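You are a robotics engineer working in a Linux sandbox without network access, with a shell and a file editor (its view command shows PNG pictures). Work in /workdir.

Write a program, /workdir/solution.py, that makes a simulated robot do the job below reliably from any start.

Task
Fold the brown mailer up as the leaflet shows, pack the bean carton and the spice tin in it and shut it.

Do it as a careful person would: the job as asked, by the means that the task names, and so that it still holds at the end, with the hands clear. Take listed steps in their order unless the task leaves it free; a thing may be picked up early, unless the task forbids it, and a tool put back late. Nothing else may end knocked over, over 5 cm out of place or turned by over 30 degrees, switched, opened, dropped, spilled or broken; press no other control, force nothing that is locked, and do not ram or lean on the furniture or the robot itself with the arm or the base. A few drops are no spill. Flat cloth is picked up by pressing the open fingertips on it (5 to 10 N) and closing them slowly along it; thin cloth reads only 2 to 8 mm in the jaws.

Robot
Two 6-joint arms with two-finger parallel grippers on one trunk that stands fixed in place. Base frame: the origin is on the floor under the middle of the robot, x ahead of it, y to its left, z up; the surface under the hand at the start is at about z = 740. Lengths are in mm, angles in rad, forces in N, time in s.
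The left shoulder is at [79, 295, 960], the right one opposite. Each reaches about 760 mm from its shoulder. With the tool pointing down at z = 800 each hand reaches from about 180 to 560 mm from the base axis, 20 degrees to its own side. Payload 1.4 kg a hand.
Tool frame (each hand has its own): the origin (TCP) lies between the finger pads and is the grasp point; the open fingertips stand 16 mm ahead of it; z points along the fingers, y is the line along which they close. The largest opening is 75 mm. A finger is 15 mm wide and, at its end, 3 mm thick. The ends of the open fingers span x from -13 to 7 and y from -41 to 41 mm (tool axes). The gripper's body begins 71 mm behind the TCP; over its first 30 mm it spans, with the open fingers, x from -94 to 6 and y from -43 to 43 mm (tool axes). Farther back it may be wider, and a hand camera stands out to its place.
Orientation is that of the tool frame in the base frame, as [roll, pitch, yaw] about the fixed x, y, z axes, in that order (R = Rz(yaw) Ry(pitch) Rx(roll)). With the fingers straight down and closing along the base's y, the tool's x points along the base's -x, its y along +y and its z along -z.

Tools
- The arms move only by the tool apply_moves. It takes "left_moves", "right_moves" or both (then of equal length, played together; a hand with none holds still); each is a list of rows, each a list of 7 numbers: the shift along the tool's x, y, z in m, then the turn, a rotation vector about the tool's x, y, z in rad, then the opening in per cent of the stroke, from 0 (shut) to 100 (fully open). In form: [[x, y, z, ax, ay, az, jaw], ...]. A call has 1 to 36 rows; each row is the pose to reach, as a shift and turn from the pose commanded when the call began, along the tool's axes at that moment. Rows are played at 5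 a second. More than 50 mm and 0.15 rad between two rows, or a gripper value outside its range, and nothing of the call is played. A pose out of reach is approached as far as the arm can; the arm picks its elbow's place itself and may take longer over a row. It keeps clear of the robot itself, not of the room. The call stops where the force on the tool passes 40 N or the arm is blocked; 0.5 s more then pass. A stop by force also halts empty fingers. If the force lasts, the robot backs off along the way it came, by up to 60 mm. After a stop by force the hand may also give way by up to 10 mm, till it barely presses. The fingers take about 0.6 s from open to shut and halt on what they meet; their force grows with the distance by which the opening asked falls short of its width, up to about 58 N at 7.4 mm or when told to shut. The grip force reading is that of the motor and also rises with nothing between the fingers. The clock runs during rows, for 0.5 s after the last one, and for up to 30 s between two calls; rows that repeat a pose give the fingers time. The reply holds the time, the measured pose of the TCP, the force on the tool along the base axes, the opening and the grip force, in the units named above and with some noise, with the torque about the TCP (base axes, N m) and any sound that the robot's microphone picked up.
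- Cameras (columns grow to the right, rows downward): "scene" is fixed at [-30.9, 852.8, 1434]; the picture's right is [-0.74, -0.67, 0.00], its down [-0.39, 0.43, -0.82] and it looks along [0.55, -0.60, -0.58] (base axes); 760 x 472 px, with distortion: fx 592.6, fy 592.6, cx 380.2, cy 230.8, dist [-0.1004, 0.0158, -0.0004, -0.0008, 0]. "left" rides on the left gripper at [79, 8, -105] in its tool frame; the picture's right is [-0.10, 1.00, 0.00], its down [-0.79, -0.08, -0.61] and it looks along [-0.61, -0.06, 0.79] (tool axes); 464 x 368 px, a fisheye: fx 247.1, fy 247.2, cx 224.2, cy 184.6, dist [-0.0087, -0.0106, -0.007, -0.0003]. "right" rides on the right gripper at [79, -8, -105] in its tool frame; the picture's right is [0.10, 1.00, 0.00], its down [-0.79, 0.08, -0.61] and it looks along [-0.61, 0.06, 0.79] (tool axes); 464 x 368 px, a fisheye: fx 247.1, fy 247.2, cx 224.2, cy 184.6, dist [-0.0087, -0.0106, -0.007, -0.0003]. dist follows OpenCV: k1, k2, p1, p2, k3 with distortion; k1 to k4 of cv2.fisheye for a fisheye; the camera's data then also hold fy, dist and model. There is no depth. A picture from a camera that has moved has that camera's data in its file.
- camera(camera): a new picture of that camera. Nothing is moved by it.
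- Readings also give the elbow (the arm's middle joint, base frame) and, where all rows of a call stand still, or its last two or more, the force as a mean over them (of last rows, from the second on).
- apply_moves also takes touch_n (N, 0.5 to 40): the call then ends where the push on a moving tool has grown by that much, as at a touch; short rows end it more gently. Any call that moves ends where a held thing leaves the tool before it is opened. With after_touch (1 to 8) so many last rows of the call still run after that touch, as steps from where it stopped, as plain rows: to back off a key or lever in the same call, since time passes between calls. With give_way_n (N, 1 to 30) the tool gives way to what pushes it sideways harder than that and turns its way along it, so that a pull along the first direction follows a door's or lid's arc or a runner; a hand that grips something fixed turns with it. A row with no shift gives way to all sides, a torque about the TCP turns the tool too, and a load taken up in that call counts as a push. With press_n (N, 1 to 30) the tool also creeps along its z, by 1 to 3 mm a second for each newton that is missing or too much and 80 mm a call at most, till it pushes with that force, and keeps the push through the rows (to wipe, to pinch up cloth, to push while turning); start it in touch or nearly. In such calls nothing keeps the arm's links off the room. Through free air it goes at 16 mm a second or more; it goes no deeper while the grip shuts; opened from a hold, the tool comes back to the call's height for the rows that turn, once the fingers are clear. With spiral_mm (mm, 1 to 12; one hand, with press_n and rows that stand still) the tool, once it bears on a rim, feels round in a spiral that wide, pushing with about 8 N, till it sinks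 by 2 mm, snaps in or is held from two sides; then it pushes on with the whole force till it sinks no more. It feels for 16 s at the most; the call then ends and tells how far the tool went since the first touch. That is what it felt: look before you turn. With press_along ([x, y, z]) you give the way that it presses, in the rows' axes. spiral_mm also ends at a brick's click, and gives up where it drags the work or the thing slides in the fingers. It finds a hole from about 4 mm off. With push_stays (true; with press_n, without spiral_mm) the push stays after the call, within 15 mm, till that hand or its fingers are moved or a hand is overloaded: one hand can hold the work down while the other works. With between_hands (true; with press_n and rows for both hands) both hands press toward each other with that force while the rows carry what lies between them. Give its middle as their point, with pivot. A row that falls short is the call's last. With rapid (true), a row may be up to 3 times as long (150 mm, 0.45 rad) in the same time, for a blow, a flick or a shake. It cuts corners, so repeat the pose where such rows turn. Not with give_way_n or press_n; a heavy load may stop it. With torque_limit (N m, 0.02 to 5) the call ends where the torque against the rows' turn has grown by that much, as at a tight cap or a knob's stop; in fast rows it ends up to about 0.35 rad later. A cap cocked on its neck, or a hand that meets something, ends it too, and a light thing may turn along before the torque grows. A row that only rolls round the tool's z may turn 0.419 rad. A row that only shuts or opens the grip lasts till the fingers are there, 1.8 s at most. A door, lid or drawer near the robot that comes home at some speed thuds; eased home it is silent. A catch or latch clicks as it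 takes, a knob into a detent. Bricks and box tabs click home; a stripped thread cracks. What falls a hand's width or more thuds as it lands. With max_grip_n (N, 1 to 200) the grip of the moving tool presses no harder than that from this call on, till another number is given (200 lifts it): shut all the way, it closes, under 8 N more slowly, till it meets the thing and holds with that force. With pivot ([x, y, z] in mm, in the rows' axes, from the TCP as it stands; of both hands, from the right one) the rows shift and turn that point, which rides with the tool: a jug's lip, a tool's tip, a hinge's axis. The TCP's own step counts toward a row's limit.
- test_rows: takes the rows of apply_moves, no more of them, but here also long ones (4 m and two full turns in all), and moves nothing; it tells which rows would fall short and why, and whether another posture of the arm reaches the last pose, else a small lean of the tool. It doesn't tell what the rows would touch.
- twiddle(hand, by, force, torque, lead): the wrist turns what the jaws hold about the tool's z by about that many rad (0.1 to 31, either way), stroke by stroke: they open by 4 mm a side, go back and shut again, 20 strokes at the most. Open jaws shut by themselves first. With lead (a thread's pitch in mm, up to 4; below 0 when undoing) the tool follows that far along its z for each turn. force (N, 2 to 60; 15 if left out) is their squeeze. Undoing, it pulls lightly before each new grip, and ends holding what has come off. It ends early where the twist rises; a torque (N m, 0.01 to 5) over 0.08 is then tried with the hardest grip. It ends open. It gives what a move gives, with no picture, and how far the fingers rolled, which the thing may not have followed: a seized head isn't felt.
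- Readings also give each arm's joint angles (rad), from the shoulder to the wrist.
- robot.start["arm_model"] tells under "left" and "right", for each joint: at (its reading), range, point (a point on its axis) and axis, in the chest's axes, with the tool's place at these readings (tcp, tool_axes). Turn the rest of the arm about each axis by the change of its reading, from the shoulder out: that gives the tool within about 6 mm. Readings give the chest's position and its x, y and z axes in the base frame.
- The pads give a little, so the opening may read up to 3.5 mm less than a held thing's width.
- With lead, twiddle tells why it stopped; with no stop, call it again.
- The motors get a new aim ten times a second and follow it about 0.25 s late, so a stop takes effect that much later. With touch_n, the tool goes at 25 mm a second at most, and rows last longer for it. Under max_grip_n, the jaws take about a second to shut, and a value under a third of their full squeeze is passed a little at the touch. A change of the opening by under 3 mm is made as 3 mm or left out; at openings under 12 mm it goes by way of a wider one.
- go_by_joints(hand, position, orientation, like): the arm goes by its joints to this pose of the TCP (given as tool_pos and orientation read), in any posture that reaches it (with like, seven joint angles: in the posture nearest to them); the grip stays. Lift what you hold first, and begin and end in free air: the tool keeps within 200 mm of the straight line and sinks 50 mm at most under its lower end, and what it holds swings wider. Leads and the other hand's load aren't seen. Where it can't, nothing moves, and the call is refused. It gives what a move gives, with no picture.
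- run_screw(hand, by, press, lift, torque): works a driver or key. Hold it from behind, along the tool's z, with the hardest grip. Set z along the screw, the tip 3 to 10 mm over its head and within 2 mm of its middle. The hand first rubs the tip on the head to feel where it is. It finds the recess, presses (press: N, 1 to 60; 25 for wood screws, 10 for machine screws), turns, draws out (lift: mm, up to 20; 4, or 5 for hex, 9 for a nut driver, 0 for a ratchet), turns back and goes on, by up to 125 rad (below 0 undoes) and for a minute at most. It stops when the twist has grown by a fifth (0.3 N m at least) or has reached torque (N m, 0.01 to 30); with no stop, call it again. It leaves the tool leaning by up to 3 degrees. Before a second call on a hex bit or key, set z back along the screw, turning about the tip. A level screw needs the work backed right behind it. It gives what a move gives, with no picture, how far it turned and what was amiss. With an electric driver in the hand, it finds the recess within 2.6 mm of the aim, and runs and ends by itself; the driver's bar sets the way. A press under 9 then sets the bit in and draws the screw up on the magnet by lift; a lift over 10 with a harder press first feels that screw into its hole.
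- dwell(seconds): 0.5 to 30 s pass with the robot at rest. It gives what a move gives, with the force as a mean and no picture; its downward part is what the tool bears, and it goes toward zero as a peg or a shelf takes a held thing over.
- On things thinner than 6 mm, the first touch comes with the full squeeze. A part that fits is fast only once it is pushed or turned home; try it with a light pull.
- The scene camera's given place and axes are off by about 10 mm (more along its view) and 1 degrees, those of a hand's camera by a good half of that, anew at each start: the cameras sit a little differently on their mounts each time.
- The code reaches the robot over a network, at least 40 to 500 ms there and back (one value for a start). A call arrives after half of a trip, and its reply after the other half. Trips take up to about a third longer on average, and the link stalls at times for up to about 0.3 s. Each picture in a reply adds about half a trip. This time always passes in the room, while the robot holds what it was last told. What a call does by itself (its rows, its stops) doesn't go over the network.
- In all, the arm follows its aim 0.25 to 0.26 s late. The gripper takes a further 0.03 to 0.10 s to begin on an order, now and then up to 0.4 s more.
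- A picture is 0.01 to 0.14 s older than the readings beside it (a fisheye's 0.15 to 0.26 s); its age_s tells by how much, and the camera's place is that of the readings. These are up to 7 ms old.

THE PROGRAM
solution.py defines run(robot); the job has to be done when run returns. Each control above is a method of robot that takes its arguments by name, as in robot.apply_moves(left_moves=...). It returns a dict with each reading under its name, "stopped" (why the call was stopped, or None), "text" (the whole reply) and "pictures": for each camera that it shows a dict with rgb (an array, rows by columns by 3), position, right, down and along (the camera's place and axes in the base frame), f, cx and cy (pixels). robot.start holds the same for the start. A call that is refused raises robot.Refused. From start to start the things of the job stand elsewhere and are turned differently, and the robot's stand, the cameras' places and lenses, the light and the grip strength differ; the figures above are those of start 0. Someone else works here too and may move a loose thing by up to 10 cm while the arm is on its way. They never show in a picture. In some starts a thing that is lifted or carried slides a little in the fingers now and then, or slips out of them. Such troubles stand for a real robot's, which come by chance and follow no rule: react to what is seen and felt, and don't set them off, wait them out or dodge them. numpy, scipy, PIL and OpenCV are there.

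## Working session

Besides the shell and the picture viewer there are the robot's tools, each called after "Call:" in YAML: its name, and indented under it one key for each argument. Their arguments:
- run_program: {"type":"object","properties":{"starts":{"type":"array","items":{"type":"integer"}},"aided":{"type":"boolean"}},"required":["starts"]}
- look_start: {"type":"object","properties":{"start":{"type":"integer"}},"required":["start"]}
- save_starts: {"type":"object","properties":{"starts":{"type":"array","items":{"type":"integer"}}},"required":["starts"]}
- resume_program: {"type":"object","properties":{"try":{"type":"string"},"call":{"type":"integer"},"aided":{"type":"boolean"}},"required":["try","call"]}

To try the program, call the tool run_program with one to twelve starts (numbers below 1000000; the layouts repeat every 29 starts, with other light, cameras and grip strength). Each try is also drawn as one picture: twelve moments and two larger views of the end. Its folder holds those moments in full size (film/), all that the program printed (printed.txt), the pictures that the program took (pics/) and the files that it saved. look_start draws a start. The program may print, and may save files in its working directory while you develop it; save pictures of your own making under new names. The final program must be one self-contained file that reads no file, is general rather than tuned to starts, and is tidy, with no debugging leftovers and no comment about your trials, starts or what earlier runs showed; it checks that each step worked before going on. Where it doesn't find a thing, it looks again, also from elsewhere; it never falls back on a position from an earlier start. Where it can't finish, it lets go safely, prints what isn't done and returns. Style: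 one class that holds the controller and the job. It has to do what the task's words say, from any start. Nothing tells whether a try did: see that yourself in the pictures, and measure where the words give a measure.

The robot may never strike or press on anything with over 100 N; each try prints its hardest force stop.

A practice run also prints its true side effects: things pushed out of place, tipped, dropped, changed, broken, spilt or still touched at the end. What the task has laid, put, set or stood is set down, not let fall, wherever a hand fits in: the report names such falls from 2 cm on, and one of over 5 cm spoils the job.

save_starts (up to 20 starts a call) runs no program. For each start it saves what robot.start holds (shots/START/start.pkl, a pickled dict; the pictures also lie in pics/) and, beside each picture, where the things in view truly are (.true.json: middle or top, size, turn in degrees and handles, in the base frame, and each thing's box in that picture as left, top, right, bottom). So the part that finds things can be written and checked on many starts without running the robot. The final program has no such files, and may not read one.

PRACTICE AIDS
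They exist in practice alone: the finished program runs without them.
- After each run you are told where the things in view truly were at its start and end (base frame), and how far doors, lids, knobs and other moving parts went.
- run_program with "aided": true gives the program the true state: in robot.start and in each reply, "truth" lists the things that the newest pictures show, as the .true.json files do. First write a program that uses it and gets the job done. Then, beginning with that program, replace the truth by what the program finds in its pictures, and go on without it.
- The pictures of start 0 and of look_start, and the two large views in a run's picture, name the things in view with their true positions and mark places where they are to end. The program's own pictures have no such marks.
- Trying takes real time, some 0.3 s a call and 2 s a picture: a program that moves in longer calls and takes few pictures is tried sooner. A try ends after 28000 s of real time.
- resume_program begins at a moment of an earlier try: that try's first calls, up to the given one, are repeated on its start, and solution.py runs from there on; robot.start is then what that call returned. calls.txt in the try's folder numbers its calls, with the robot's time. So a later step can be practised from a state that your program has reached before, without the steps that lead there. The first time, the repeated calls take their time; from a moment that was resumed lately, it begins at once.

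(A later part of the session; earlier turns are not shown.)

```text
truly, parts that move: brown mailer front wall turns from 90 (shut) to 0 (open) degrees: 0 at the start, 0 to 157.7 on the way, 89.2 at the end; brown mailer left front ear turns from 90 (shut) to 0 (open) degrees: -0 at the start, -66 to 151.8 on the way, 89.6 at the end; brown mailer left outer wall turns from 90 (shut) to 0 (open) degrees: 0 at the start, 0 to 90.5 on the way, 89.7 at the end; brown mailer right lid wing turns from 90 (shut) to 0 (open) degrees: 0 at the start, 0 to 159.5 on the way, 89.1 at the end; brown mailer left wall top turns from 90 (shut) to 0 (open) degrees: 0 at the start, 0 to 80 on the way, 79.8 at the end; brown mailer right back ear turns from 90 (shut) to 0 (open) degrees: 0 at the start, -28.8 to 165.1 on the way, 89.5 at the end; brown mailer right front ear turns from 90 (shut) to 0 (open) degrees: -0 at the start, -66 to 150.7 on the way, 89.5 at the end; brown mailer left inner wall turns from 90 (shut) to 0 (open) degrees: 0 at the start, 0 to 122.3 on the way, 99.5 at the end
[866] end | 423 -17 741 -84 front=89 fearL=90 outerL=90 wingR=89 topL=80 bearR=90 fearR=90 innerL=100 back=91 lid=91 outerR=90 bearL=90 topR=91 innerR=88 tuck=89 wingL=89
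0:57 0:117 1:151 2:191 3:239 4:282 5:321 6:346 7:381 8:416 9:454 10:511 11:551 12:599 13:624 14:665 15:707 16:733 17:802 18:827

start 34: the program ran to its end; ended at 1870 s after 932 calls; force stops 0; side effects: none; picture: runs/133_start34/film.png
truly, at the start (base frame, mm): brown mailer middle [339.0, -140.0, 741.0], turned -113.0 degrees; bean carton middle [251.0, 302.0, 751.0], turned 144.0 degrees; brown mailer inside top [342.0, -142.0, 743.0], turned -113.0 degrees; spice tin middle [360.0, -519.0, 749.0], turned -138.0 degrees; brown mailer right inner wall middle [255.0, -334.0, 741.0], turned to 0.0 degrees (shut 90.0, open 0.0); brown mailer right wall top middle [270.0, -301.0, 741.0], turned to 0.0 degrees (shut 90.0, open 0.0); leaflet middle [658.0, 260.0, 873.0], turned -89.0 degrees; brown mailer left inner wall middle [422.0, 54.0, 741.0], turned to 0.0 degrees (shut 90.0, open 0.0); brown mailer right outer wall middle [284.0, -266.0, 741.0], turned to 0.0 degrees (shut 90.0, open 0.0); brown mailer right back ear middle [375.0, -294.0, 741.0], turned to 0.0 degrees (shut 90.0, open 0.0); brown mailer left front ear middle [303.0, 14.0, 741.0], turned to -0.0 degrees (shut 90.0, open 0.0); brown mailer left wall top middle [408.0, 21.0, 741.0], turned to 0.0 degrees (shut 90.0, open 0.0); brown mailer right lid wing middle [467.0, -323.0, 741.0], turned to 0.0 degrees (shut 90.0, open 0.0)
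truly, at the end (base frame, mm): brown mailer right wall top middle [426.0, -110.0, 810.0], turned to 88.8 degrees (shut 90.0, open 0.0); brown mailer right lid wing middle [426.0, -103.0, 782.0], turned to 89.1 degrees (shut 90.0, open 0.0); brown mailer right outer wall middle [426.0, -114.0, 776.0], turned to 89.6 degrees (shut 90.0, open 0.0); brown mailer right inner wall middle [426.0, -107.0, 776.0], turned to 90.6 degrees (shut 90.0, open 0.0); brown mailer lid middle [422.0, -10.0, 807.0], turned to 91.1 degrees (shut 90.0, open 0.0); brown mailer left wall top middle [417.0, 90.0, 810.0], turned to 87.9 degrees (shut 90.0, open 0.0); brown mailer front wall middle [360.0, -13.0, 775.0], turned to 89.2 degrees (shut 90.0, open 0.0); brown mailer left outer wall middle [417.0, 93.0, 776.0], turned to 89.6 degrees (shut 90.0, open 0.0); brown mailer left inner wall middle [417.0, 86.0, 776.0], turned to 91.5 degrees (shut 90.0, open 0.0); brown mailer left lid wing middle [418.0, 82.0, 782.0], turned to 89.2 degrees (shut 90.0, open 0.0); leaflet middle [658.0, 260.0, 873.0], turned -89.0 degrees
truly, parts that move: brown mailer right inner wall turns from 90 (shut) to 0 (open) degrees: 0 at the start, -1 to 110.2 on the way, 90.6 at the end; brown mailer right wall top turns from 90 (shut) to 0 (open) degrees: 0 at the start, 0 to 99.4 on the way, 88.8 at the end; brown mailer left inner wall turns from 90 (shut) to 0 (open) degrees: 0 at the start, 0 to 121.1 on the way, 91.5 at the end; brown mailer right outer wall turns from 90 (shut) to 0 (open) degrees: 0 at the start, 0 to 90.4 on the way, 89.6 at the end; brown mailer right back ear turns from 90 (shut) to 0 (open) degrees: 0 at the start, -28.4 to 170.4 on the way, 89.6 at the end; brown mailer left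 front ear turns from 90 (shut) to 0 (open) degrees: -0 at the start, -66.4 to 155.5 on the way, 89.5 at the end; brown mailer left wall top turns from 90 (shut) to 0 (open) degrees: 0 at the start, 0 to 89.5 on the way, 87.9 at the end; brown mailer right lid wing turns from 90 (shut) to 0 (open) degrees: 0 at the start, 0 to 160.9 on the way, 89.1 at the end
[932] end | 422 -10 741 -87 innerR=91 topR=89 innerL=92 outerR=90 bearR=90 fearL=90 topL=88 wingR=89 fearR=90 back=91 lid=91 front=89 tuck=89 bearL=90 outerL=90 wingL=89
0:57 0:119 1:153 2:192 3:239 4:282 5:320 6:345 7:380 8:414 9:452 10:506 11:544 11:601 12:644 13:669 14:711 15:773 16:799 17:868 18:893

start 37: the program ran to its end; ended at 1808 s after 880 calls; force stops 0; side effects: none; picture: runs/133_start37/film.png
truly, at the start (base frame, mm): brown mailer middle [312.0, -36.0, 741.0], turned -122.0 degrees; bean carton middle [300.0, 313.0, 751.0], turned 116.0 degrees; brown mailer inside top [315.0, -38.0, 743.0], turned -122.0 degrees; spice tin middle [247.0, -379.0, 749.0], turned -42.0 degrees; brown mailer left front ear middle [300.0, 122.0, 741.0], turned to -0.0 degrees (shut 90.0, open 0.0); brown mailer left outer wall middle [385.0, 80.0, 741.0], turned to 0.0 degrees (shut 90.0, open 0.0); brown mailer left wall top middle [405.0, 112.0, 741.0], turned to 0.0 degrees (shut 90.0, open 0.0); brown mailer left inner wall middle [425.0, 143.0, 741.0], turned to 0.0 degrees (shut 90.0, open 0.0); brown mailer front wall middle [231.0, 14.0, 741.0], turned to 0.0 degrees (shut 90.0, open 0.0); brown mailer right back ear middle [323.0, -194.0, 741.0], turned to 0.0 degrees (shut 90.0, open 0.0); brown mailer right outer wall middle [238.0, -153.0, 741.0], turned to 0.0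 degrees (shut 90.0, open 0.0); brown mailer right wall top middle [218.0, -184.0, 741.0], turned to 0.0 degrees (shut 90.0, open 0.0); brown mailer back wall middle [393.0, -87.0, 741.0], turned to -0.0 degrees (shut 90.0, open 0.0); brown mailer left back ear middle [459.0, 21.0, 741.0], turned to 0.0 degrees (shut 90.0, open 0.0); brown mailer right inner wall middle [199.0, -215.0, 741.0], turned to 0.0 degrees (shut 90.0, open 0.0); brown mailer right lid wing middle [410.0, -237.0, 741.0], turned to 0.0 degrees (shut 90.0, open 0.0)
truly, at the end (base frame, mm): brown mailer right wall top middle [435.0, -108.0, 810.0], turned to 89.0 degrees (shut 90.0, open 0.0); brown mailer right lid wing middle [435.0, -100.0, 782.0], turned to 89.1 degrees (shut 90.0, open 0.0); brown mailer lid middle [425.0, -8.0, 807.0], turned to 91.1 degrees (shut 90.0, open 0.0); brown mailer right outer wall middle [435.0, -112.0, 776.0], turned to 89.6 degrees (shut 90.0, open 0.0); brown mailer right inner wall middle [434.0, -104.0, 776.0], turned to 90.4 degrees (shut 90.0, open 0.0); brown mailer left wall top middle [415.0, 91.0, 810.0], turned to 88.2 degrees (shut 90.0, open 0.0); brown mailer front wall middle [363.0, -15.0, 775.0], turned to 89.2 degrees (shut 90.0, open 0.0); brown mailer tuck flap middle [366.0, -14.0, 774.0], turned to 88.6 degrees (shut 90.0, open 0.0); brown mailer left outer wall middle [415.0, 95.0, 776.0], turned to 89.6 degrees (shut 90.0, open 0.0); brown mailer left inner wall middle [415.0, 87.0, 776.0], turned to 91.1 degrees (shut 90.0, open 0.0); brown mailer left lid wing middle [417.0, 83.0, 782.0], turned to 89.1 degrees (shut 90.0, open 0.0); leaflet middle [724.0, 258.0, 873.0], turned -88.0 degrees
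truly, parts that move: brown mailer left front ear turns from 90 (shut) to 0 (open) degrees: -0 at the start, -60 to 149.6 on the way, 89.5 at the end; brown mailer left outer wall turns from 90 (shut) to 0 (open) degrees: 0 at the start, 0 to 91 on the way, 89.6 at the end; brown mailer left wall top turns from 90 (shut) to 0 (open) degrees: 0 at the start, 0 to 89.9 on the way, 88.2 at the end; brown mailer left inner wall turns from 90 (shut) to 0 (open) degrees: 0 at the start, 0 to 120.9 on the way, 91.1 at the end; brown mailer front wall turns from 90 (shut) to 0 (open) degrees: 0 at the start, 0 to 155.8 on the way, 89.2 at the end; brown mailer right back ear turns from 90 (shut) to 0 (open) degrees: 0 at the start, -23.8 to 165.5 on the way, 89.6 at the end; brown mailer right outer wall turns from 90 (shut) to 0 (open) degrees: 0 at the start, 0 to 90.4 on the way, 89.6 at the end; brown mailer right wall top turns from 90 (shut) to 0 (open) degrees: 0 at the start, 0 to 99.6 on the way, 89 at the end
[880] end | 425 -9 741 -84 fearL=90 outerL=90 topL=88 innerL=91 front=89 bearR=90 outerR=90 topR=89 back=91 bearL=90 innerR=90 wingR=89 lid=91 tuck=89 fearR=90 wingL=89
0:57 0:136 1:172 2:212 3:260 4:301 5:339 6:364 7:399 8:434 9:474 10:524 11:562 12:613 13:638 14:679 15:721 16:747 17:816 18:841

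start 36: the program ran to its end; ended at 2092 s after 971 calls; force stops 0; side effects: none; picture: runs/133_start36/film.png
truly, at the start (base frame, mm): brown mailer middle [434.0, -118.0, 741.0], turned 38.0 degrees; bean carton middle [415.0, 255.0, 751.0], turned -23.0 degrees; brown mailer inside top [432.0, -114.0, 743.0], turned 38.0 degrees; spice tin middle [481.0, -424.0, 749.0], turned 86.0 degrees; brown mailer tuck flap middle [262.0, 103.0, 741.0], turned to -0.0 degrees (shut 90.0, open 0.0); brown mailer lid middle [318.0, 32.0, 741.0], turned to -0.0 degrees (shut 90.0, open 0.0); brown mailer left lid wing middle [225.0, -40.0, 741.0], turned to 0.0 degrees (shut 90.0, open 0.0); brown mailer back wall middle [375.0, -42.0, 741.0], turned to -0.0 degrees (shut 90.0, open 0.0); brown mailer right lid wing middle [410.0, 104.0, 741.0], turned to 0.0 degrees (shut 90.0, open 0.0); brown mailer left back ear middle [276.0, -122.0, 741.0], turned to 0.0 degrees (shut 90.0, open 0.0); brown mailer right back ear middle [477.0, 35.0, 741.0], turned to 0.0 degrees (shut 90.0, open 0.0); brown mailer left outer wall middle [326.0, -202.0, 741.0], turned to 0.0 degrees (shut 90.0, open 0.0); brown mailer left wall top middle [296.0, -225.0, 741.0], turned to 0.0 degrees (shut 90.0, open 0.0); brown mailer right outer wall middle [543.0, -33.0, 741.0], turned to 0.0 degrees (shut 90.0, open 0.0); brown mailer left inner wall middle [267.0, -248.0, 741.0], turned to 0.0 degrees (shut 90.0, open 0.0); brown mailer right wall top middle [572.0, -10.0, 741.0], turned to 0.0 degrees (shut 90.0, open 0.0)
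truly, at the end (base frame, mm): brown mailer right wall top middle [433.0, -114.0, 810.0], turned to 89.9 degrees (shut 90.0, open 0.0); brown mailer right lid wing middle [433.0, -106.0, 782.0], turned to 89.1 degrees (shut 90.0, open 0.0); brown mailer right outer wall middle [433.0, -117.0, 776.0], turned to 89.6 degrees (shut 90.0, open 0.0); brown mailer right inner wall middle [433.0, -110.0, 776.0], turned to 89.5 degrees (shut 90.0, open 0.0); brown mailer lid middle [426.0, -14.0, 807.0], turned to 91.1 degrees (shut 90.0, open 0.0); brown mailer left wall top middle [419.0, 86.0, 810.0], turned to 88.0 degrees (shut 90.0, open 0.0); brown mailer front wall middle [364.0, -18.0, 775.0], turned to 89.2 degrees (shut 90.0, open 0.0); brown mailer tuck flap middle [367.0, -18.0, 774.0], turned to 88.6 degrees (shut 90.0, open 0.0); brown mailer left outer wall middle [419.0, 89.0, 776.0], turned to 89.6 degrees (shut 90.0, open 0.0); brown mailer left inner wall middle [419.0, 82.0, 776.0], turned to 91.4 degrees (shut 90.0, open 0.0); brown mailer left lid wing middle [420.0, 78.0, 782.0], turned to 90.1 degrees (shut 90.0, open 0.0)
truly, parts that move: brown mailer tuck flap turns from 90 (shut) to 0 (open) degrees: -0 at the start, -1.4 to 136.1 on the way, 88.6 at the end; brown mailer lid turns from 90 (shut) to 0 (open) degrees: -0 at the start, -28.7 to 91.1 on the way, 91.1 at the end; brown mailer left lid wing turns from 90 (shut) to 0 (open) degrees: 0 at the start, 0 to 172 on the way, 90.1 at the end; brown mailer back wall turns from 90 (shut) to 0 (open) degrees: -0 at the start, -0 to 145.2 on the way, 91.1 at the end; brown mailer right lid wing turns from 90 (shut) to 0 (open) degrees: 0 at the start, -0.1 to 161.6 on the way, 89.1 at the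 end; brown mailer left back ear turns from 90 (shut) to 0 (open) degrees: 0 at the start, -19 to 162.6 on the way, 89.6 at the end; brown mailer right back ear turns from 90 (shut) to 0 (open) degrees: 0 at the start, -19 to 161.7 on the way, 89.5 at the end; brown mailer left outer wall turns from 90 (shut) to 0 (open) degrees: 0 at the start, 0 to 90.7 on the way, 89.6 at the end
[971] end | 426 -14 741 -86 tuck=89 lid=91 wingL=90 back=91 wingR=89 bearL=90 bearR=90 outerL=90 topL=88 outerR=90 innerL=91 topR=90 fearL=90 front=89 fearR=90 innerR=90
0:57 0:140 1:175 1:215 2:255 3:303 4:345 5:383 6:408 7:443 8:478 9:517 10:572 11:610 12:660 13:685 14:727 15:769 16:795 16:864 17:907 18:932

start 41: the program ran to its end; ended at 2270 s after 1112 calls; force stops 2, the hardest at 46 N; side effects: none; picture: runs/133_start41/film.png
truly, at the start (base frame, mm): brown mailer middle [376.0, -12.0, 741.0], turned -94.0 degrees; bean carton middle [499.0, 350.0, 751.0], turned -21.0 degrees; brown mailer inside top [380.0, -13.0, 743.0], turned -94.0 degrees; spice tin middle [559.0, -252.0, 749.0], turned -167.0 degrees; brown mailer left front ear middle [291.0, 122.0, 741.0], turned to -0.0 degrees (shut 90.0, open 0.0); brown mailer left outer wall middle [386.0, 125.0, 741.0], turned to 0.0 degrees (shut 90.0, open 0.0); brown mailer left wall top middle [388.0, 162.0, 741.0], turned to 0.0 degrees (shut 90.0, open 0.0); brown mailer left inner wall middle [391.0, 199.0, 741.0], turned to 0.0 degrees (shut 90.0, open 0.0); brown mailer front wall middle [281.0, -6.0, 741.0], turned to 0.0 degrees (shut 90.0, open 0.0); brown mailer left back ear middle [479.0, 108.0, 741.0], turned to 0.0 degrees (shut 90.0, open 0.0); brown mailer back wall middle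 [472.0, -19.0, 741.0], turned to -0.0 degrees (shut 90.0, open 0.0); brown mailer right front ear middle [273.0, -133.0, 741.0], turned to -0.0 degrees (shut 90.0, open 0.0); brown mailer left lid wing middle [574.0, 92.0, 741.0], turned to 0.0 degrees (shut 90.0, open 0.0); brown mailer right outer wall middle [367.0, -149.0, 741.0], turned to 0.0 degrees (shut 90.0, open 0.0); brown mailer lid middle [565.0, -25.0, 741.0], turned to -0.0 degrees (shut 90.0, open 0.0); brown mailer right inner wall middle [361.0, -223.0, 741.0], turned to 0.0 degrees (shut 90.0, open 0.0)
truly, at the end (base frame, mm): brown mailer right wall top middle [427.0, -110.0, 810.0], turned to 88.3 degrees (shut 90.0, open 0.0); brown mailer right lid wing middle [428.0, -102.0, 782.0], turned to 89.1 degrees (shut 90.0, open 0.0); brown mailer right outer wall middle [428.0, -113.0, 776.0], turned to 89.6 degrees (shut 90.0, open 0.0); brown mailer right inner wall middle [427.0, -106.0, 776.0], turned to 91.1 degrees (shut 90.0, open 0.0); brown mailer lid middle [421.0, -10.0, 807.0], turned to 91.1 degrees (shut 90.0, open 0.0); brown mailer left wall top middle [414.0, 90.0, 810.0], turned to 87.8 degrees (shut 90.0, open 0.0); brown mailer front wall middle [359.0, -14.0, 775.0], turned to 89.2 degrees (shut 90.0, open 0.0); brown mailer left outer wall middle [414.0, 94.0, 776.0], turned to 89.6 degrees (shut 90.0, open 0.0); brown mailer left inner wall middle [414.0, 86.0, 776.0], turned to 91.6 degrees (shut 90.0, open 0.0); brown mailer left lid wing middle [415.0, 82.0, 782.0], turned to 89.1 degrees (shut 90.0, open 0.0); brown mailer back wall middle [481.0, -6.0, 776.0], turned to 91.1 degrees (shut 90.0, open 0.0)
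truly, parts that move: brown mailer left front ear turns from 90 (shut) to 0 (open) degrees: -0 at the start, -54.3 to 145 on the way, 89.5 at the end; brown mailer left outer wall turns from 90 (shut) to 0 (open) degrees: 0 at the start, 0 to 92.9 on the way, 89.6 at the end; brown mailer left wall top turns from 90 (shut) to 0 (open) degrees: 0 at the start, 0 to 89.7 on the way, 87.8 at the end; brown mailer left inner wall turns from 90 (shut) to 0 (open) degrees: 0 at the start, -0.8 to 124.9 on the way, 91.6 at the end; brown mailer front wall turns from 90 (shut) to 0 (open) degrees: 0 at the start, 0 to 154.2 on the way, 89.2 at the end; brown mailer left back ear turns from 90 (shut) to 0 (open) degrees: 0 at the start, -24.3 to 164.3 on the way, 89.6 at the end; brown mailer back wall turns from 90 (shut) to 0 (open) degrees: -0 at the start, -0 to 147.5 on the way, 91.1 at the end; brown mailer right front ear turns from 90 (shut) to 0 (open) degrees: -0 at the start, -54.3 to 146.5 on the way, 89.5 at the end
Trouble: stopped in row 7 (left hand): the force on the tool passed its limit at 45 N (the readings are from after the stop); the commanded pose is now the measured one
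Trouble: stopped in row 6 (left hand): the force on the tool passed its limit at 46 N (the readings are from after the stop); the commanded pose is now the measured one
[1112] end | 421 -10 741 -86 fearL=90 outerL=90 topL=88 innerL=92 front=89 bearL=90 back=91 fearR=90 wingL=89 outerR=90 lid=91 innerR=91 topR=88 bearR=90 wingR=89 tuck=89
0:57 0:147 1:180 2:220 3:267 4:310 5:348 6:373 7:408 8:443 9:483 9:539 9:572 9:604 10:654 11:693 11:750 11:798 12:840 13:865 14:908 15:952 16:978 17:1048 18:1073

start 42: the program ran to its end; ended at 2142 s after 931 calls; force stops 0; side effects: none; picture: runs/133_start42/film.png
truly, at the start (base frame, mm): brown mailer middle [454.0, -59.0, 741.0], turned 146.0 degrees; bean carton middle [461.0, 280.0, 751.0], turned 44.0 degrees; brown mailer inside top [451.0, -63.0, 743.0], turned 146.0 degrees; spice tin middle [470.0, -418.0, 749.0], turned -92.0 degrees; brown mailer right lid wing middle [250.0, -152.0, 741.0], turned to 0.0 degrees (shut 90.0, open 0.0); brown mailer right inner wall middle [278.0, 58.0, 741.0], turned to 0.0 degrees (shut 90.0, open 0.0); brown mailer right wall top middle [308.0, 38.0, 741.0], turned to 0.0 degrees (shut 90.0, open 0.0); brown mailer lid middle [348.0, -217.0, 741.0], turned to -0.0 degrees (shut 90.0, open 0.0); brown mailer right back ear middle [295.0, -67.0, 741.0], turned to 0.0 degrees (shut 90.0, open 0.0); brown mailer right outer wall middle [339.0, 17.0, 741.0], turned to -0.0 degrees (shut 90.0, open 0.0); brown mailer back wall middle [400.0, -139.0, 741.0], turned to -0.0 degrees (shut 90.0, open 0.0); brown mailer tuck flap middle [298.0, -292.0, 741.0], turned to -0.0 degrees (shut 90.0, open 0.0); brown mailer right front ear middle [400.0, 90.0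, 741.0], turned to -0.0 degrees (shut 90.0, open 0.0); brown mailer left lid wing middle [446.0, -283.0, 741.0], turned to 0.0 degrees (shut 90.0, open 0.0); brown mailer left back ear middle [507.0, -209.0, 741.0], turned to 0.0 degrees (shut 90.0, open 0.0); brown mailer front wall middle [507.0, 20.0, 741.0], turned to 0.0 degrees (shut 90.0, open 0.0)
truly, at the end (base frame, mm): brown mailer right wall top middle [421.0, -111.0, 809.0], turned to 90.4 degrees (shut 90.0, open 0.0); brown mailer right lid wing middle [421.0, -103.0, 782.0], turned to 89.1 degrees (shut 90.0, open 0.0); brown mailer right outer wall middle [421.0, -114.0, 776.0], turned to 89.6 degrees (shut 90.0, open 0.0); brown mailer right inner wall middle [421.0, -107.0, 776.0], turned to 89.0 degrees (shut 90.0, open 0.0); brown mailer lid middle [414.0, -11.0, 807.0], turned to 91.1 degrees (shut 90.0, open 0.0); brown mailer left wall top middle [407.0, 89.0, 810.0], turned to 87.4 degrees (shut 90.0, open 0.0); brown mailer front wall middle [352.0, -15.0, 775.0], turned to 89.2 degrees (shut 90.0, open 0.0); brown mailer tuck flap middle [355.0, -15.0, 774.0], turned to 88.6 degrees (shut 90.0, open 0.0); brown mailer left outer wall middle [407.0, 93.0, 776.0], turned to 89.6 degrees (shut 90.0, open 0.0); brown mailer left inner wall middle [408.0, 85.0, 776.0], turned to 92.0 degrees (shut 90.0, open 0.0); brown mailer left lid wing middle [409.0, 81.0, 782.0], turned to 89.3 degrees (shut 90.0, open 0.0)
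truly, parts that move: brown mailer right lid wing turns from 90 (shut) to 0 (open) degrees: 0 at the start, 0 to 163.1 on the way, 89.1 at the end; brown mailer right inner wall turns from 90 (shut) to 0 (open) degrees: 0 at the start, -1 to 107.7 on the way, 89 at the end; brown mailer right wall top turns from 90 (shut) to 0 (open) degrees: 0 at the start, -0.1 to 99.6 on the way, 90.4 at the end; brown mailer lid turns from 90 (shut) to 0 (open) degrees: -0 at the start, -29.8 to 91.1 on the way, 91.1 at the end; brown mailer right back ear turns from 90 (shut) to 0 (open) degrees: 0 at the start, -28.5 to 164.5 on the way, 89.6 at the end; brown mailer right outer wall turns from 90 (shut) to 0 (open) degrees: -0 at the start, -0 to 90.4 on the way, 89.6 at the end; brown mailer back wall turns from 90 (shut) to 0 (open) degrees: -0 at the start, -0 to 149 on the way, 91.1 at the end; brown mailer tuck flap turns from 90 (shut) to 0 (open) degrees: -0 at the start, -1.4 to 136.7 on the way, 88.6 at the end
[931] end | 414 -11 741 -86 wingR=89 innerR=89 topR=90 lid=91 bearR=90 outerR=90 back=91 tuck=89 fearR=90 wingL=89 bearL=90 front=89 outerL=90 topL=87 innerL=92 fearL=90
0:57 0:142 1:177 1:215 2:255 3:301 4:345 5:383 6:408 7:443 8:478 9:518 10:571 11:610 12:661 13:686 14:728 15:771 16:797 17:867 18:892

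start 43: the program ran to its end; ended at 1892 s after 886 calls; force stops 0; side effects: none; picture: runs/133_start43/film.png
truly, at the start (base frame, mm): brown mailer middle [397.0, 64.0, 741.0], turned -98.0 degrees; bean carton middle [527.0, 349.0, 751.0], turned 158.0 degrees; brown mailer inside top [401.0, 63.0, 743.0], turned -98.0 degrees; spice tin middle [325.0, -392.0, 749.0], turned -168.0 degrees; brown mailer left front ear middle [322.0, 204.0, 741.0], turned to -0.0 degrees (shut 90.0, open 0.0); brown mailer left outer wall middle [417.0, 200.0, 741.0], turned to 0.0 degrees (shut 90.0, open 0.0); brown mailer left wall top middle [422.0, 237.0, 741.0], turned to 0.0 degrees (shut 90.0, open 0.0); brown mailer front wall middle [303.0, 78.0, 741.0], turned to 0.0 degrees (shut 90.0, open 0.0); brown mailer right front ear middle [285.0, -49.0, 741.0], turned to -0.0 degrees (shut 90.0, open 0.0); brown mailer left inner wall middle [428.0, 273.0, 741.0], turned to 0.0 degrees (shut 90.0, open 0.0); brown mailer left back ear middle [509.0, 176.0, 741.0], turned to 0.0 degrees (shut 90.0, open 0.0); brown mailer right outer wall middle [377.0, -72.0, 741.0], turned to 0.0 degrees (shut 90.0, open 0.0); brown mailer right wall top middle [371.0, -109.0, 741.0], turned to 0.0 degrees (shut 90.0, open 0.0); brown mailer right inner wall middle [366.0, -146.0, 741.0], turned to 0.0 degrees (shut 90.0, open 0.0); brown mailer back wall middle [491.0, 50.0, 741.0], turned to -0.0 degrees (shut 90.0, open 0.0); brown mailer right back ear middle [471.0, -76.0, 741.0], turned to 0.0 degrees (shut 90.0, open 0.0)
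truly, at the end (base frame, mm): brown mailer right wall top middle [428.0, -117.0, 810.0], turned to 89.7 degrees (shut 90.0, open 0.0); brown mailer right lid wing middle [428.0, -109.0, 782.0], turned to 89.1 degrees (shut 90.0, open 0.0); brown mailer right outer wall middle [428.0, -120.0, 776.0], turned to 89.6 degrees (shut 90.0, open 0.0); brown mailer right inner wall middle [428.0, -113.0, 776.0], turned to 89.7 degrees (shut 90.0, open 0.0); brown mailer lid middle [420.0, -17.0, 807.0], turned to 91.1 degrees (shut 90.0, open 0.0); brown mailer front wall middle [358.0, -22.0, 775.0], turned to 89.3 degrees (shut 90.0, open 0.0); brown mailer tuck flap middle [361.0, -22.0, 774.0], turned to 88.5 degrees (shut 90.0, open 0.0); brown mailer left wall top middle [411.0, 83.0, 810.0], turned to 87.6 degrees (shut 90.0, open 0.0); brown mailer left outer wall middle [411.0, 86.0, 776.0], turned to 89.6 degrees (shut 90.0, open 0.0); brown mailer left inner wall middle [412.0, 79.0, 776.0], turned to 91.8 degrees (shut 90.0, open 0.0); brown mailer left lid wing middle [413.0, 75.0, 782.0], turned to 89.1 degrees (shut 90.0, open 0.0)
truly, parts that move: brown mailer left front ear turns from 90 (shut) to 0 (open) degrees: -0 at the start, -59.6 to 146.7 on the way, 89.5 at the end; brown mailer left outer wall turns from 90 (shut) to 0 (open) degrees: 0 at the start, 0 to 90.4 on the way, 89.6 at the end; brown mailer left wall top turns from 90 (shut) to 0 (open) degrees: 0 at the start, -0.1 to 89.2 on the way, 87.6 at the end; brown mailer front wall turns from 90 (shut) to 0 (open) degrees: 0 at the start, 0 to 155.6 on the way, 89.3 at the end; brown mailer right front ear turns from 90 (shut) to 0 (open) degrees: -0 at the start, -59.6 to 148.5 on the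 way, 89.5 at the end; brown mailer left inner wall turns from 90 (shut) to 0 (open) degrees: 0 at the start, -0.9 to 122.4 on the way, 91.8 at the end; brown mailer left back ear turns from 90 (shut) to 0 (open) degrees: 0 at the start, -24 to 169 on the way, 89.6 at the end; brown mailer right outer wall turns from 90 (shut) to 0 (open) degrees: 0 at the start, 0 to 90.4 on the way, 89.6 at the end
[886] end | 420 -17 741 -85 fearL=90 outerL=90 topL=88 front=89 fearR=90 innerL=92 bearL=90 outerR=90 topR=90 innerR=90 back=91 bearR=90 wingL=89 lid=91 wingR=89 tuck=88
0:57 0:138 1:174 2:213 3:261 4:302 5:340 6:365 7:401 8:435 9:476 10:527 11:565 12:615 13:640 14:683 15:727 16:753 17:822 18:847

start 51: the program ran to its end; ended at 1828 s after 891 calls; force stops 0; side effects: none; picture: runs/133_start51/film.png
truly, at the start (base frame, mm): brown mailer middle [417.0, -1.0, 741.0], turned -166.0 degrees; bean carton middle [450.0, 395.0, 751.0], turned -178.0 degrees; brown mailer inside top [418.0, -5.0, 743.0], turned -166.0 degrees; spice tin middle [286.0, -352.0, 749.0], turned 18.0 degrees; brown mailer right back ear middle [316.0, -123.0, 741.0], turned to 0.0 degrees (shut 90.0, open 0.0); brown mailer right outer wall middle [284.0, -34.0, 741.0], turned to 0.0 degrees (shut 90.0, open 0.0); brown mailer right wall top middle [247.0, -43.0, 741.0], turned to 0.0 degrees (shut 90.0, open 0.0); brown mailer right lid wing middle [348.0, -213.0, 741.0], turned to 0.0 degrees (shut 90.0, open 0.0); brown mailer right inner wall middle [212.0, -51.0, 741.0], turned to 0.0 degrees (shut 90.0, open 0.0); brown mailer back wall middle [440.0, -94.0, 741.0], turned to -0.0 degrees (shut 90.0, open 0.0); brown mailer right front ear middle [271.0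, 60.0, 741.0], turned to -0.0 degrees (shut 90.0, open 0.0); brown mailer front wall middle [395.0, 92.0, 741.0], turned to 0.0 degrees (shut 90.0, open 0.0); brown mailer lid middle [462.0, -185.0, 741.0], turned to -0.0 degrees (shut 90.0, open 0.0); brown mailer left front ear middle [519.0, 121.0, 741.0], turned to -0.0 degrees (shut 90.0, open 0.0); brown mailer tuck flap middle [484.0, -273.0, 741.0], turned to -0.0 degrees (shut 90.0, open 0.0); brown mailer left back ear middle [563.0, -62.0, 741.0], turned to 0.0 degrees (shut 90.0, open 0.0)
truly, at the end (base frame, mm): brown mailer right wall top middle [427.0, -105.0, 810.0], turned to 89.3 degrees (shut 90.0, open 0.0); brown mailer right lid wing middle [427.0, -97.0, 782.0], turned to 89.1 degrees (shut 90.0, open 0.0); brown mailer right outer wall middle [427.0, -108.0, 776.0], turned to 89.6 degrees (shut 90.0, open 0.0); brown mailer right inner wall middle [427.0, -101.0, 776.0], turned to 90.1 degrees (shut 90.0, open 0.0); brown mailer lid middle [424.0, -4.0, 807.0], turned to 91.1 degrees (shut 90.0, open 0.0); brown mailer left wall top middle [420.0, 96.0, 810.0], turned to 87.5 degrees (shut 90.0, open 0.0); brown mailer left outer wall middle [420.0, 99.0, 776.0], turned to 89.6 degrees (shut 90.0, open 0.0); brown mailer front wall middle [362.0, -6.0, 775.0], turned to 89.2 degrees (shut 90.0, open 0.0); brown mailer left inner wall middle [420.0, 92.0, 776.0], turned to 91.9 degrees (shut 90.0, open 0.0); brown mailer left lid wing middle [421.0, 87.0, 782.0], turned to 91.6 degrees (shut 90.0, open 0.0); leaflet middle [686.0, 334.0, 873.0], turned -89.0 degrees
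truly, parts that move: brown mailer right back ear turns from 90 (shut) to 0 (open) degrees: 0 at the start, -27.2 to 161.6 on the way, 89.6 at the end; brown mailer right outer wall turns from 90 (shut) to 0 (open) degrees: 0 at the start, 0 to 90.4 on the way, 89.6 at the end; brown mailer right wall top turns from 90 (shut) to 0 (open) degrees: 0 at the start, -0.2 to 99.7 on the way, 89.3 at the end; brown mailer right lid wing turns from 90 (shut) to 0 (open) degrees: 0 at the start, 0 to 161.9 on the way, 89.1 at the end; brown mailer right inner wall turns from 90 (shut) to 0 (open) degrees: 0 at the start, -0.9 to 109.3 on the way, 90.1 at the end; brown mailer back wall turns from 90 (shut) to 0 (open) degrees: -0 at the start, -0 to 148.4 on the way, 91.1 at the end; brown mailer right front ear turns from 90 (shut) to 0 (open) degrees: -0 at the start, -50.9 to 150.5 on the way, 89.5 at the end; brown mailer front wall turns from 90 (shut) to 0 (open) degrees: 0 at the start, 0 to 153.4 on the way, 89.2 at the end
[891] end | 423 -4 741 -88 bearR=90 outerR=90 topR=89 wingR=89 innerR=90 back=91 fearR=90 front=89 lid=91 fearL=90 tuck=89 bearL=90 outerL=90 wingL=92 topL=88 innerL=92
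0:57 1:136 1:176 2:216 3:264 4:306 5:343 6:368 7:404 8:439 9:478 10:532 11:570 12:623 13:648 14:689 15:732 16:758 17:827 18:852

start 54: the program ran to its end; ended at 1640 s after 857 calls; force stops 0; side effects: none; picture: runs/133_start54/film.png
truly, at the start (base frame, mm): brown mailer middle [356.0, 80.0, 741.0], turned -140.0 degrees; bean carton middle [345.0, 402.0, 751.0], turned 31.0 degrees; brown mailer inside top [358.0, 77.0, 743.0], turned -140.0 degrees; spice tin middle [414.0, -348.0, 749.0], turned -31.0 degrees; brown mailer right wall top middle [221.0, -32.0, 741.0], turned to 0.0 degrees (shut 90.0, open 0.0); brown mailer right outer wall middle [250.0, -8.0, 741.0], turned to 0.0 degrees (shut 90.0, open 0.0); brown mailer right back ear middle [318.0, -74.0, 741.0], turned to 0.0 degrees (shut 90.0, open 0.0); brown mailer right inner wall middle [193.0, -55.0, 741.0], turned to 0.0 degrees (shut 90.0, open 0.0); brown mailer right front ear middle [198.0, 71.0, 741.0], turned to -0.0 degrees (shut 90.0, open 0.0); brown mailer right lid wing middle [387.0, -141.0, 741.0], turned to 0.0 degrees (shut 90.0, open 0.0); brown mailer back wall middle [417.0, 7.0, 741.0], turned to -0.0 degrees (shut 90.0, open 0.0); brown mailer front wall middle [295.0, 154.0, 741.0], turned to 0.0 degrees (shut 90.0, open 0.0); brown mailer lid middle [477.0, -65.0, 741.0], turned to -0.0 degrees (shut 90.0, open 0.0); brown mailer tuck flap middle [535.0, -135.0, 741.0], turned to -0.0 degrees (shut 90.0, open 0.0); brown mailer left back ear middle [514.0, 90.0, 741.0], turned to 0.0 degrees (shut 90.0, open 0.0); brown mailer left outer wall middle [461.0, 168.0, 741.0], turned to 0.0 degrees (shut 90.0, open 0.0)
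truly, at the end (base frame, mm): brown mailer right wall top middle [430.0, -110.0, 810.0], turned to 89.8 degrees (shut 90.0, open 0.0); brown mailer right lid wing middle [429.0, -102.0, 785.0], turned to 89.1 degrees (shut 90.0, open 0.0); brown mailer right outer wall middle [430.0, -113.0, 776.0], turned to 89.6 degrees (shut 90.0, open 0.0); brown mailer right inner wall middle [430.0, -106.0, 776.0], turned to 89.5 degrees (shut 90.0, open 0.0); brown mailer lid middle [422.0, -10.0, 810.0], turned to 88.6 degrees (shut 90.0, open 0.0); brown mailer left wall top middle [412.0, 90.0, 810.0], turned to 88.0 degrees (shut 90.0, open 0.0); brown mailer tuck flap middle [363.0, -15.0, 780.0], turned to 91.0 degrees (shut 90.0, open 0.0); brown mailer front wall middle [359.0, -15.0, 775.0], turned to 89.3 degrees (shut 90.0, open 0.0); brown mailer left outer wall middle [412.0, 93.0, 776.0], turned to 89.6 degrees (shut 90.0, open 0.0); brown mailer left lid wing middle [413.0, 81.0, 785.0], turned to 90.7 degrees (shut 90.0, open 0.0); leaflet middle [698.0, 374.0, 873.0], turned -86.0 degrees
truly, parts that move: brown mailer right wall top turns from 90 (shut) to 0 (open) degrees: 0 at the start, 0 to 99.8 on the way, 89.8 at the end; brown mailer right outer wall turns from 90 (shut) to 0 (open) degrees: 0 at the start, 0 to 90.4 on the way, 89.6 at the end; brown mailer right back ear turns from 90 (shut) to 0 (open) degrees: 0 at the start, -26.7 to 161.1 on the way, 89.6 at the end; brown mailer right inner wall turns from 90 (shut) to 0 (open) degrees: 0 at the start, -0.8 to 100.1 on the way, 89.5 at the end; brown mailer right front ear turns from 90 (shut) to 0 (open) degrees: -0 at the start, -64 to 149.1 on the way, 89.5 at the end; brown mailer right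 lid wing turns from 90 (shut) to 0 (open) degrees: 0 at the start, 0 to 160.5 on the way, 89.1 at the end; brown mailer back wall turns from 90 (shut) to 0 (open) degrees: -0 at the start, -0 to 148.3 on the way, 90.8 at the end; brown mailer front wall turns from 90 (shut) to 0 (open) degrees: 0 at the start, 0 to 157 on the way, 89.3 at the end
[857] end | 421 -10 741 -85 topR=90 outerR=90 bearR=90 innerR=90 fearR=90 wingR=89 back=91 front=89 lid=89 tuck=91 bearL=90 outerL=90 fearL=90 topL=88 innerL=91 wingL=91
0:57 1:149 2:188 3:235 4:276 5:314 6:339 7:374 8:409 9:449 10:499 11:538 12:587 13:612 14:655 15:697 16:723 17:793 18:818

start 56: the program ran to its end; ended at 1792 s after 895 calls; force stops 0; side effects: none; picture: runs/133_start56/film.png
truly, at the start (base frame, mm): brown mailer middle [463.0, -164.0, 741.0], turned -89.0 degrees; bean carton middle [398.0, 180.0, 751.0], turned -100.0 degrees; brown mailer inside top [467.0, -164.0, 743.0], turned -89.0 degrees; spice tin middle [522.0, -487.0, 749.0], turned -94.0 degrees; brown mailer left front ear middle [367.0, -37.0, 741.0], turned to -0.0 degrees (shut 90.0, open 0.0); brown mailer front wall middle [367.0, -165.0, 741.0], turned to 0.0 degrees (shut 90.0, open 0.0); brown mailer left wall top middle [461.0, 11.0, 741.0], turned to 0.0 degrees (shut 90.0, open 0.0); brown mailer left outer wall middle [461.0, -26.0, 741.0], turned to 0.0 degrees (shut 90.0, open 0.0); brown mailer left inner wall middle [460.0, 48.0, 741.0], turned to 0.0 degrees (shut 90.0, open 0.0); brown mailer left back ear middle [555.0, -35.0, 741.0], turned to 0.0 degrees (shut 90.0, open 0.0); brown mailer right front ear middle [370.0, -292.0, 741.0], turned to -0.0 degrees (shut 90.0, open 0.0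); brown mailer back wall middle [558.0, -163.0, 741.0], turned to -0.0 degrees (shut 90.0, open 0.0); brown mailer right inner wall middle [465.0, -375.0, 741.0], turned to 0.0 degrees (shut 90.0, open 0.0); brown mailer right wall top middle [465.0, -339.0, 741.0], turned to 0.0 degrees (shut 90.0, open 0.0); brown mailer right outer wall middle [464.0, -301.0, 741.0], turned to 0.0 degrees (shut 90.0, open 0.0); brown mailer left lid wing middle [651.0, -44.0, 741.0], turned to 0.0 degrees (shut 90.0, open 0.0)
truly, at the end (base frame, mm): brown mailer right wall top middle [414.0, -112.0, 810.0], turned to 90.3 degrees (shut 90.0, open 0.0); brown mailer right lid wing middle [415.0, -104.0, 782.0], turned to 89.1 degrees (shut 90.0, open 0.0); brown mailer right outer wall middle [415.0, -115.0, 776.0], turned to 89.6 degrees (shut 90.0, open 0.0); brown mailer right inner wall middle [414.0, -108.0, 776.0], turned to 89.1 degrees (shut 90.0, open 0.0); brown mailer lid middle [410.0, -11.0, 807.0], turned to 91.1 degrees (shut 90.0, open 0.0); brown mailer left wall top middle [405.0, 89.0, 810.0], turned to 88.4 degrees (shut 90.0, open 0.0); brown mailer front wall middle [348.0, -15.0, 775.0], turned to 89.2 degrees (shut 90.0, open 0.0); brown mailer left outer wall middle [404.0, 92.0, 776.0], turned to 89.6 degrees (shut 90.0, open 0.0); brown mailer left inner wall middle [405.0, 85.0, 776.0], turned to 91.0 degrees (shut 90.0, open 0.0); brown mailer left lid wing middle [406.0, 81.0, 782.0], turned to 89.1 degrees (shut 90.0, open 0.0)
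truly, parts that move: brown mailer left front ear turns from 90 (shut) to 0 (open) degrees: -0 at the start, -67.2 to 152.5 on the way, 89.5 at the end; brown mailer front wall turns from 90 (shut) to 0 (open) degrees: 0 at the start, 0 to 158.1 on the way, 89.2 at the end; brown mailer left wall top turns from 90 (shut) to 0 (open) degrees: 0 at the start, -0.2 to 90.1 on the way, 88.4 at the end; brown mailer left outer wall turns from 90 (shut) to 0 (open) degrees: 0 at the start, 0 to 91.6 on the way, 89.6 at the end; brown mailer left inner wall turns from 90 (shut) to 0 (open) degrees: 0 at the start, -1 to 120.8 on the way, 91 at the end; brown mailer left back ear turns from 90 (shut) to 0 (open) degrees: 0 at the start, -30.1 to 165.7 on the way, 89.6 at the end; brown mailer right front ear turns from 90 (shut) to 0 (open) degrees: -0 at the start, -67.2 to 160.1 on the way, 89.5 at the end; brown mailer back wall turns from 90 (shut) to 0 (open) degrees: -0 at the start, -0 to 149.3 on the way, 91.1 at the end
[895] end | 409 -11 741 -87 fearL=90 front=89 topL=88 outerL=90 innerL=91 bearL=90 fearR=90 back=91 innerR=89 topR=90 outerR=90 wingL=89 bearR=90 wingR=89 lid=91 tuck=89
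0:57 0:119 0:156 1:191 2:230 3:278 4:320 5:358 6:383 7:417 8:452 9:491 10:541 11:579 12:628 13:653 14:694 15:736 16:762 17:831 18:856
```

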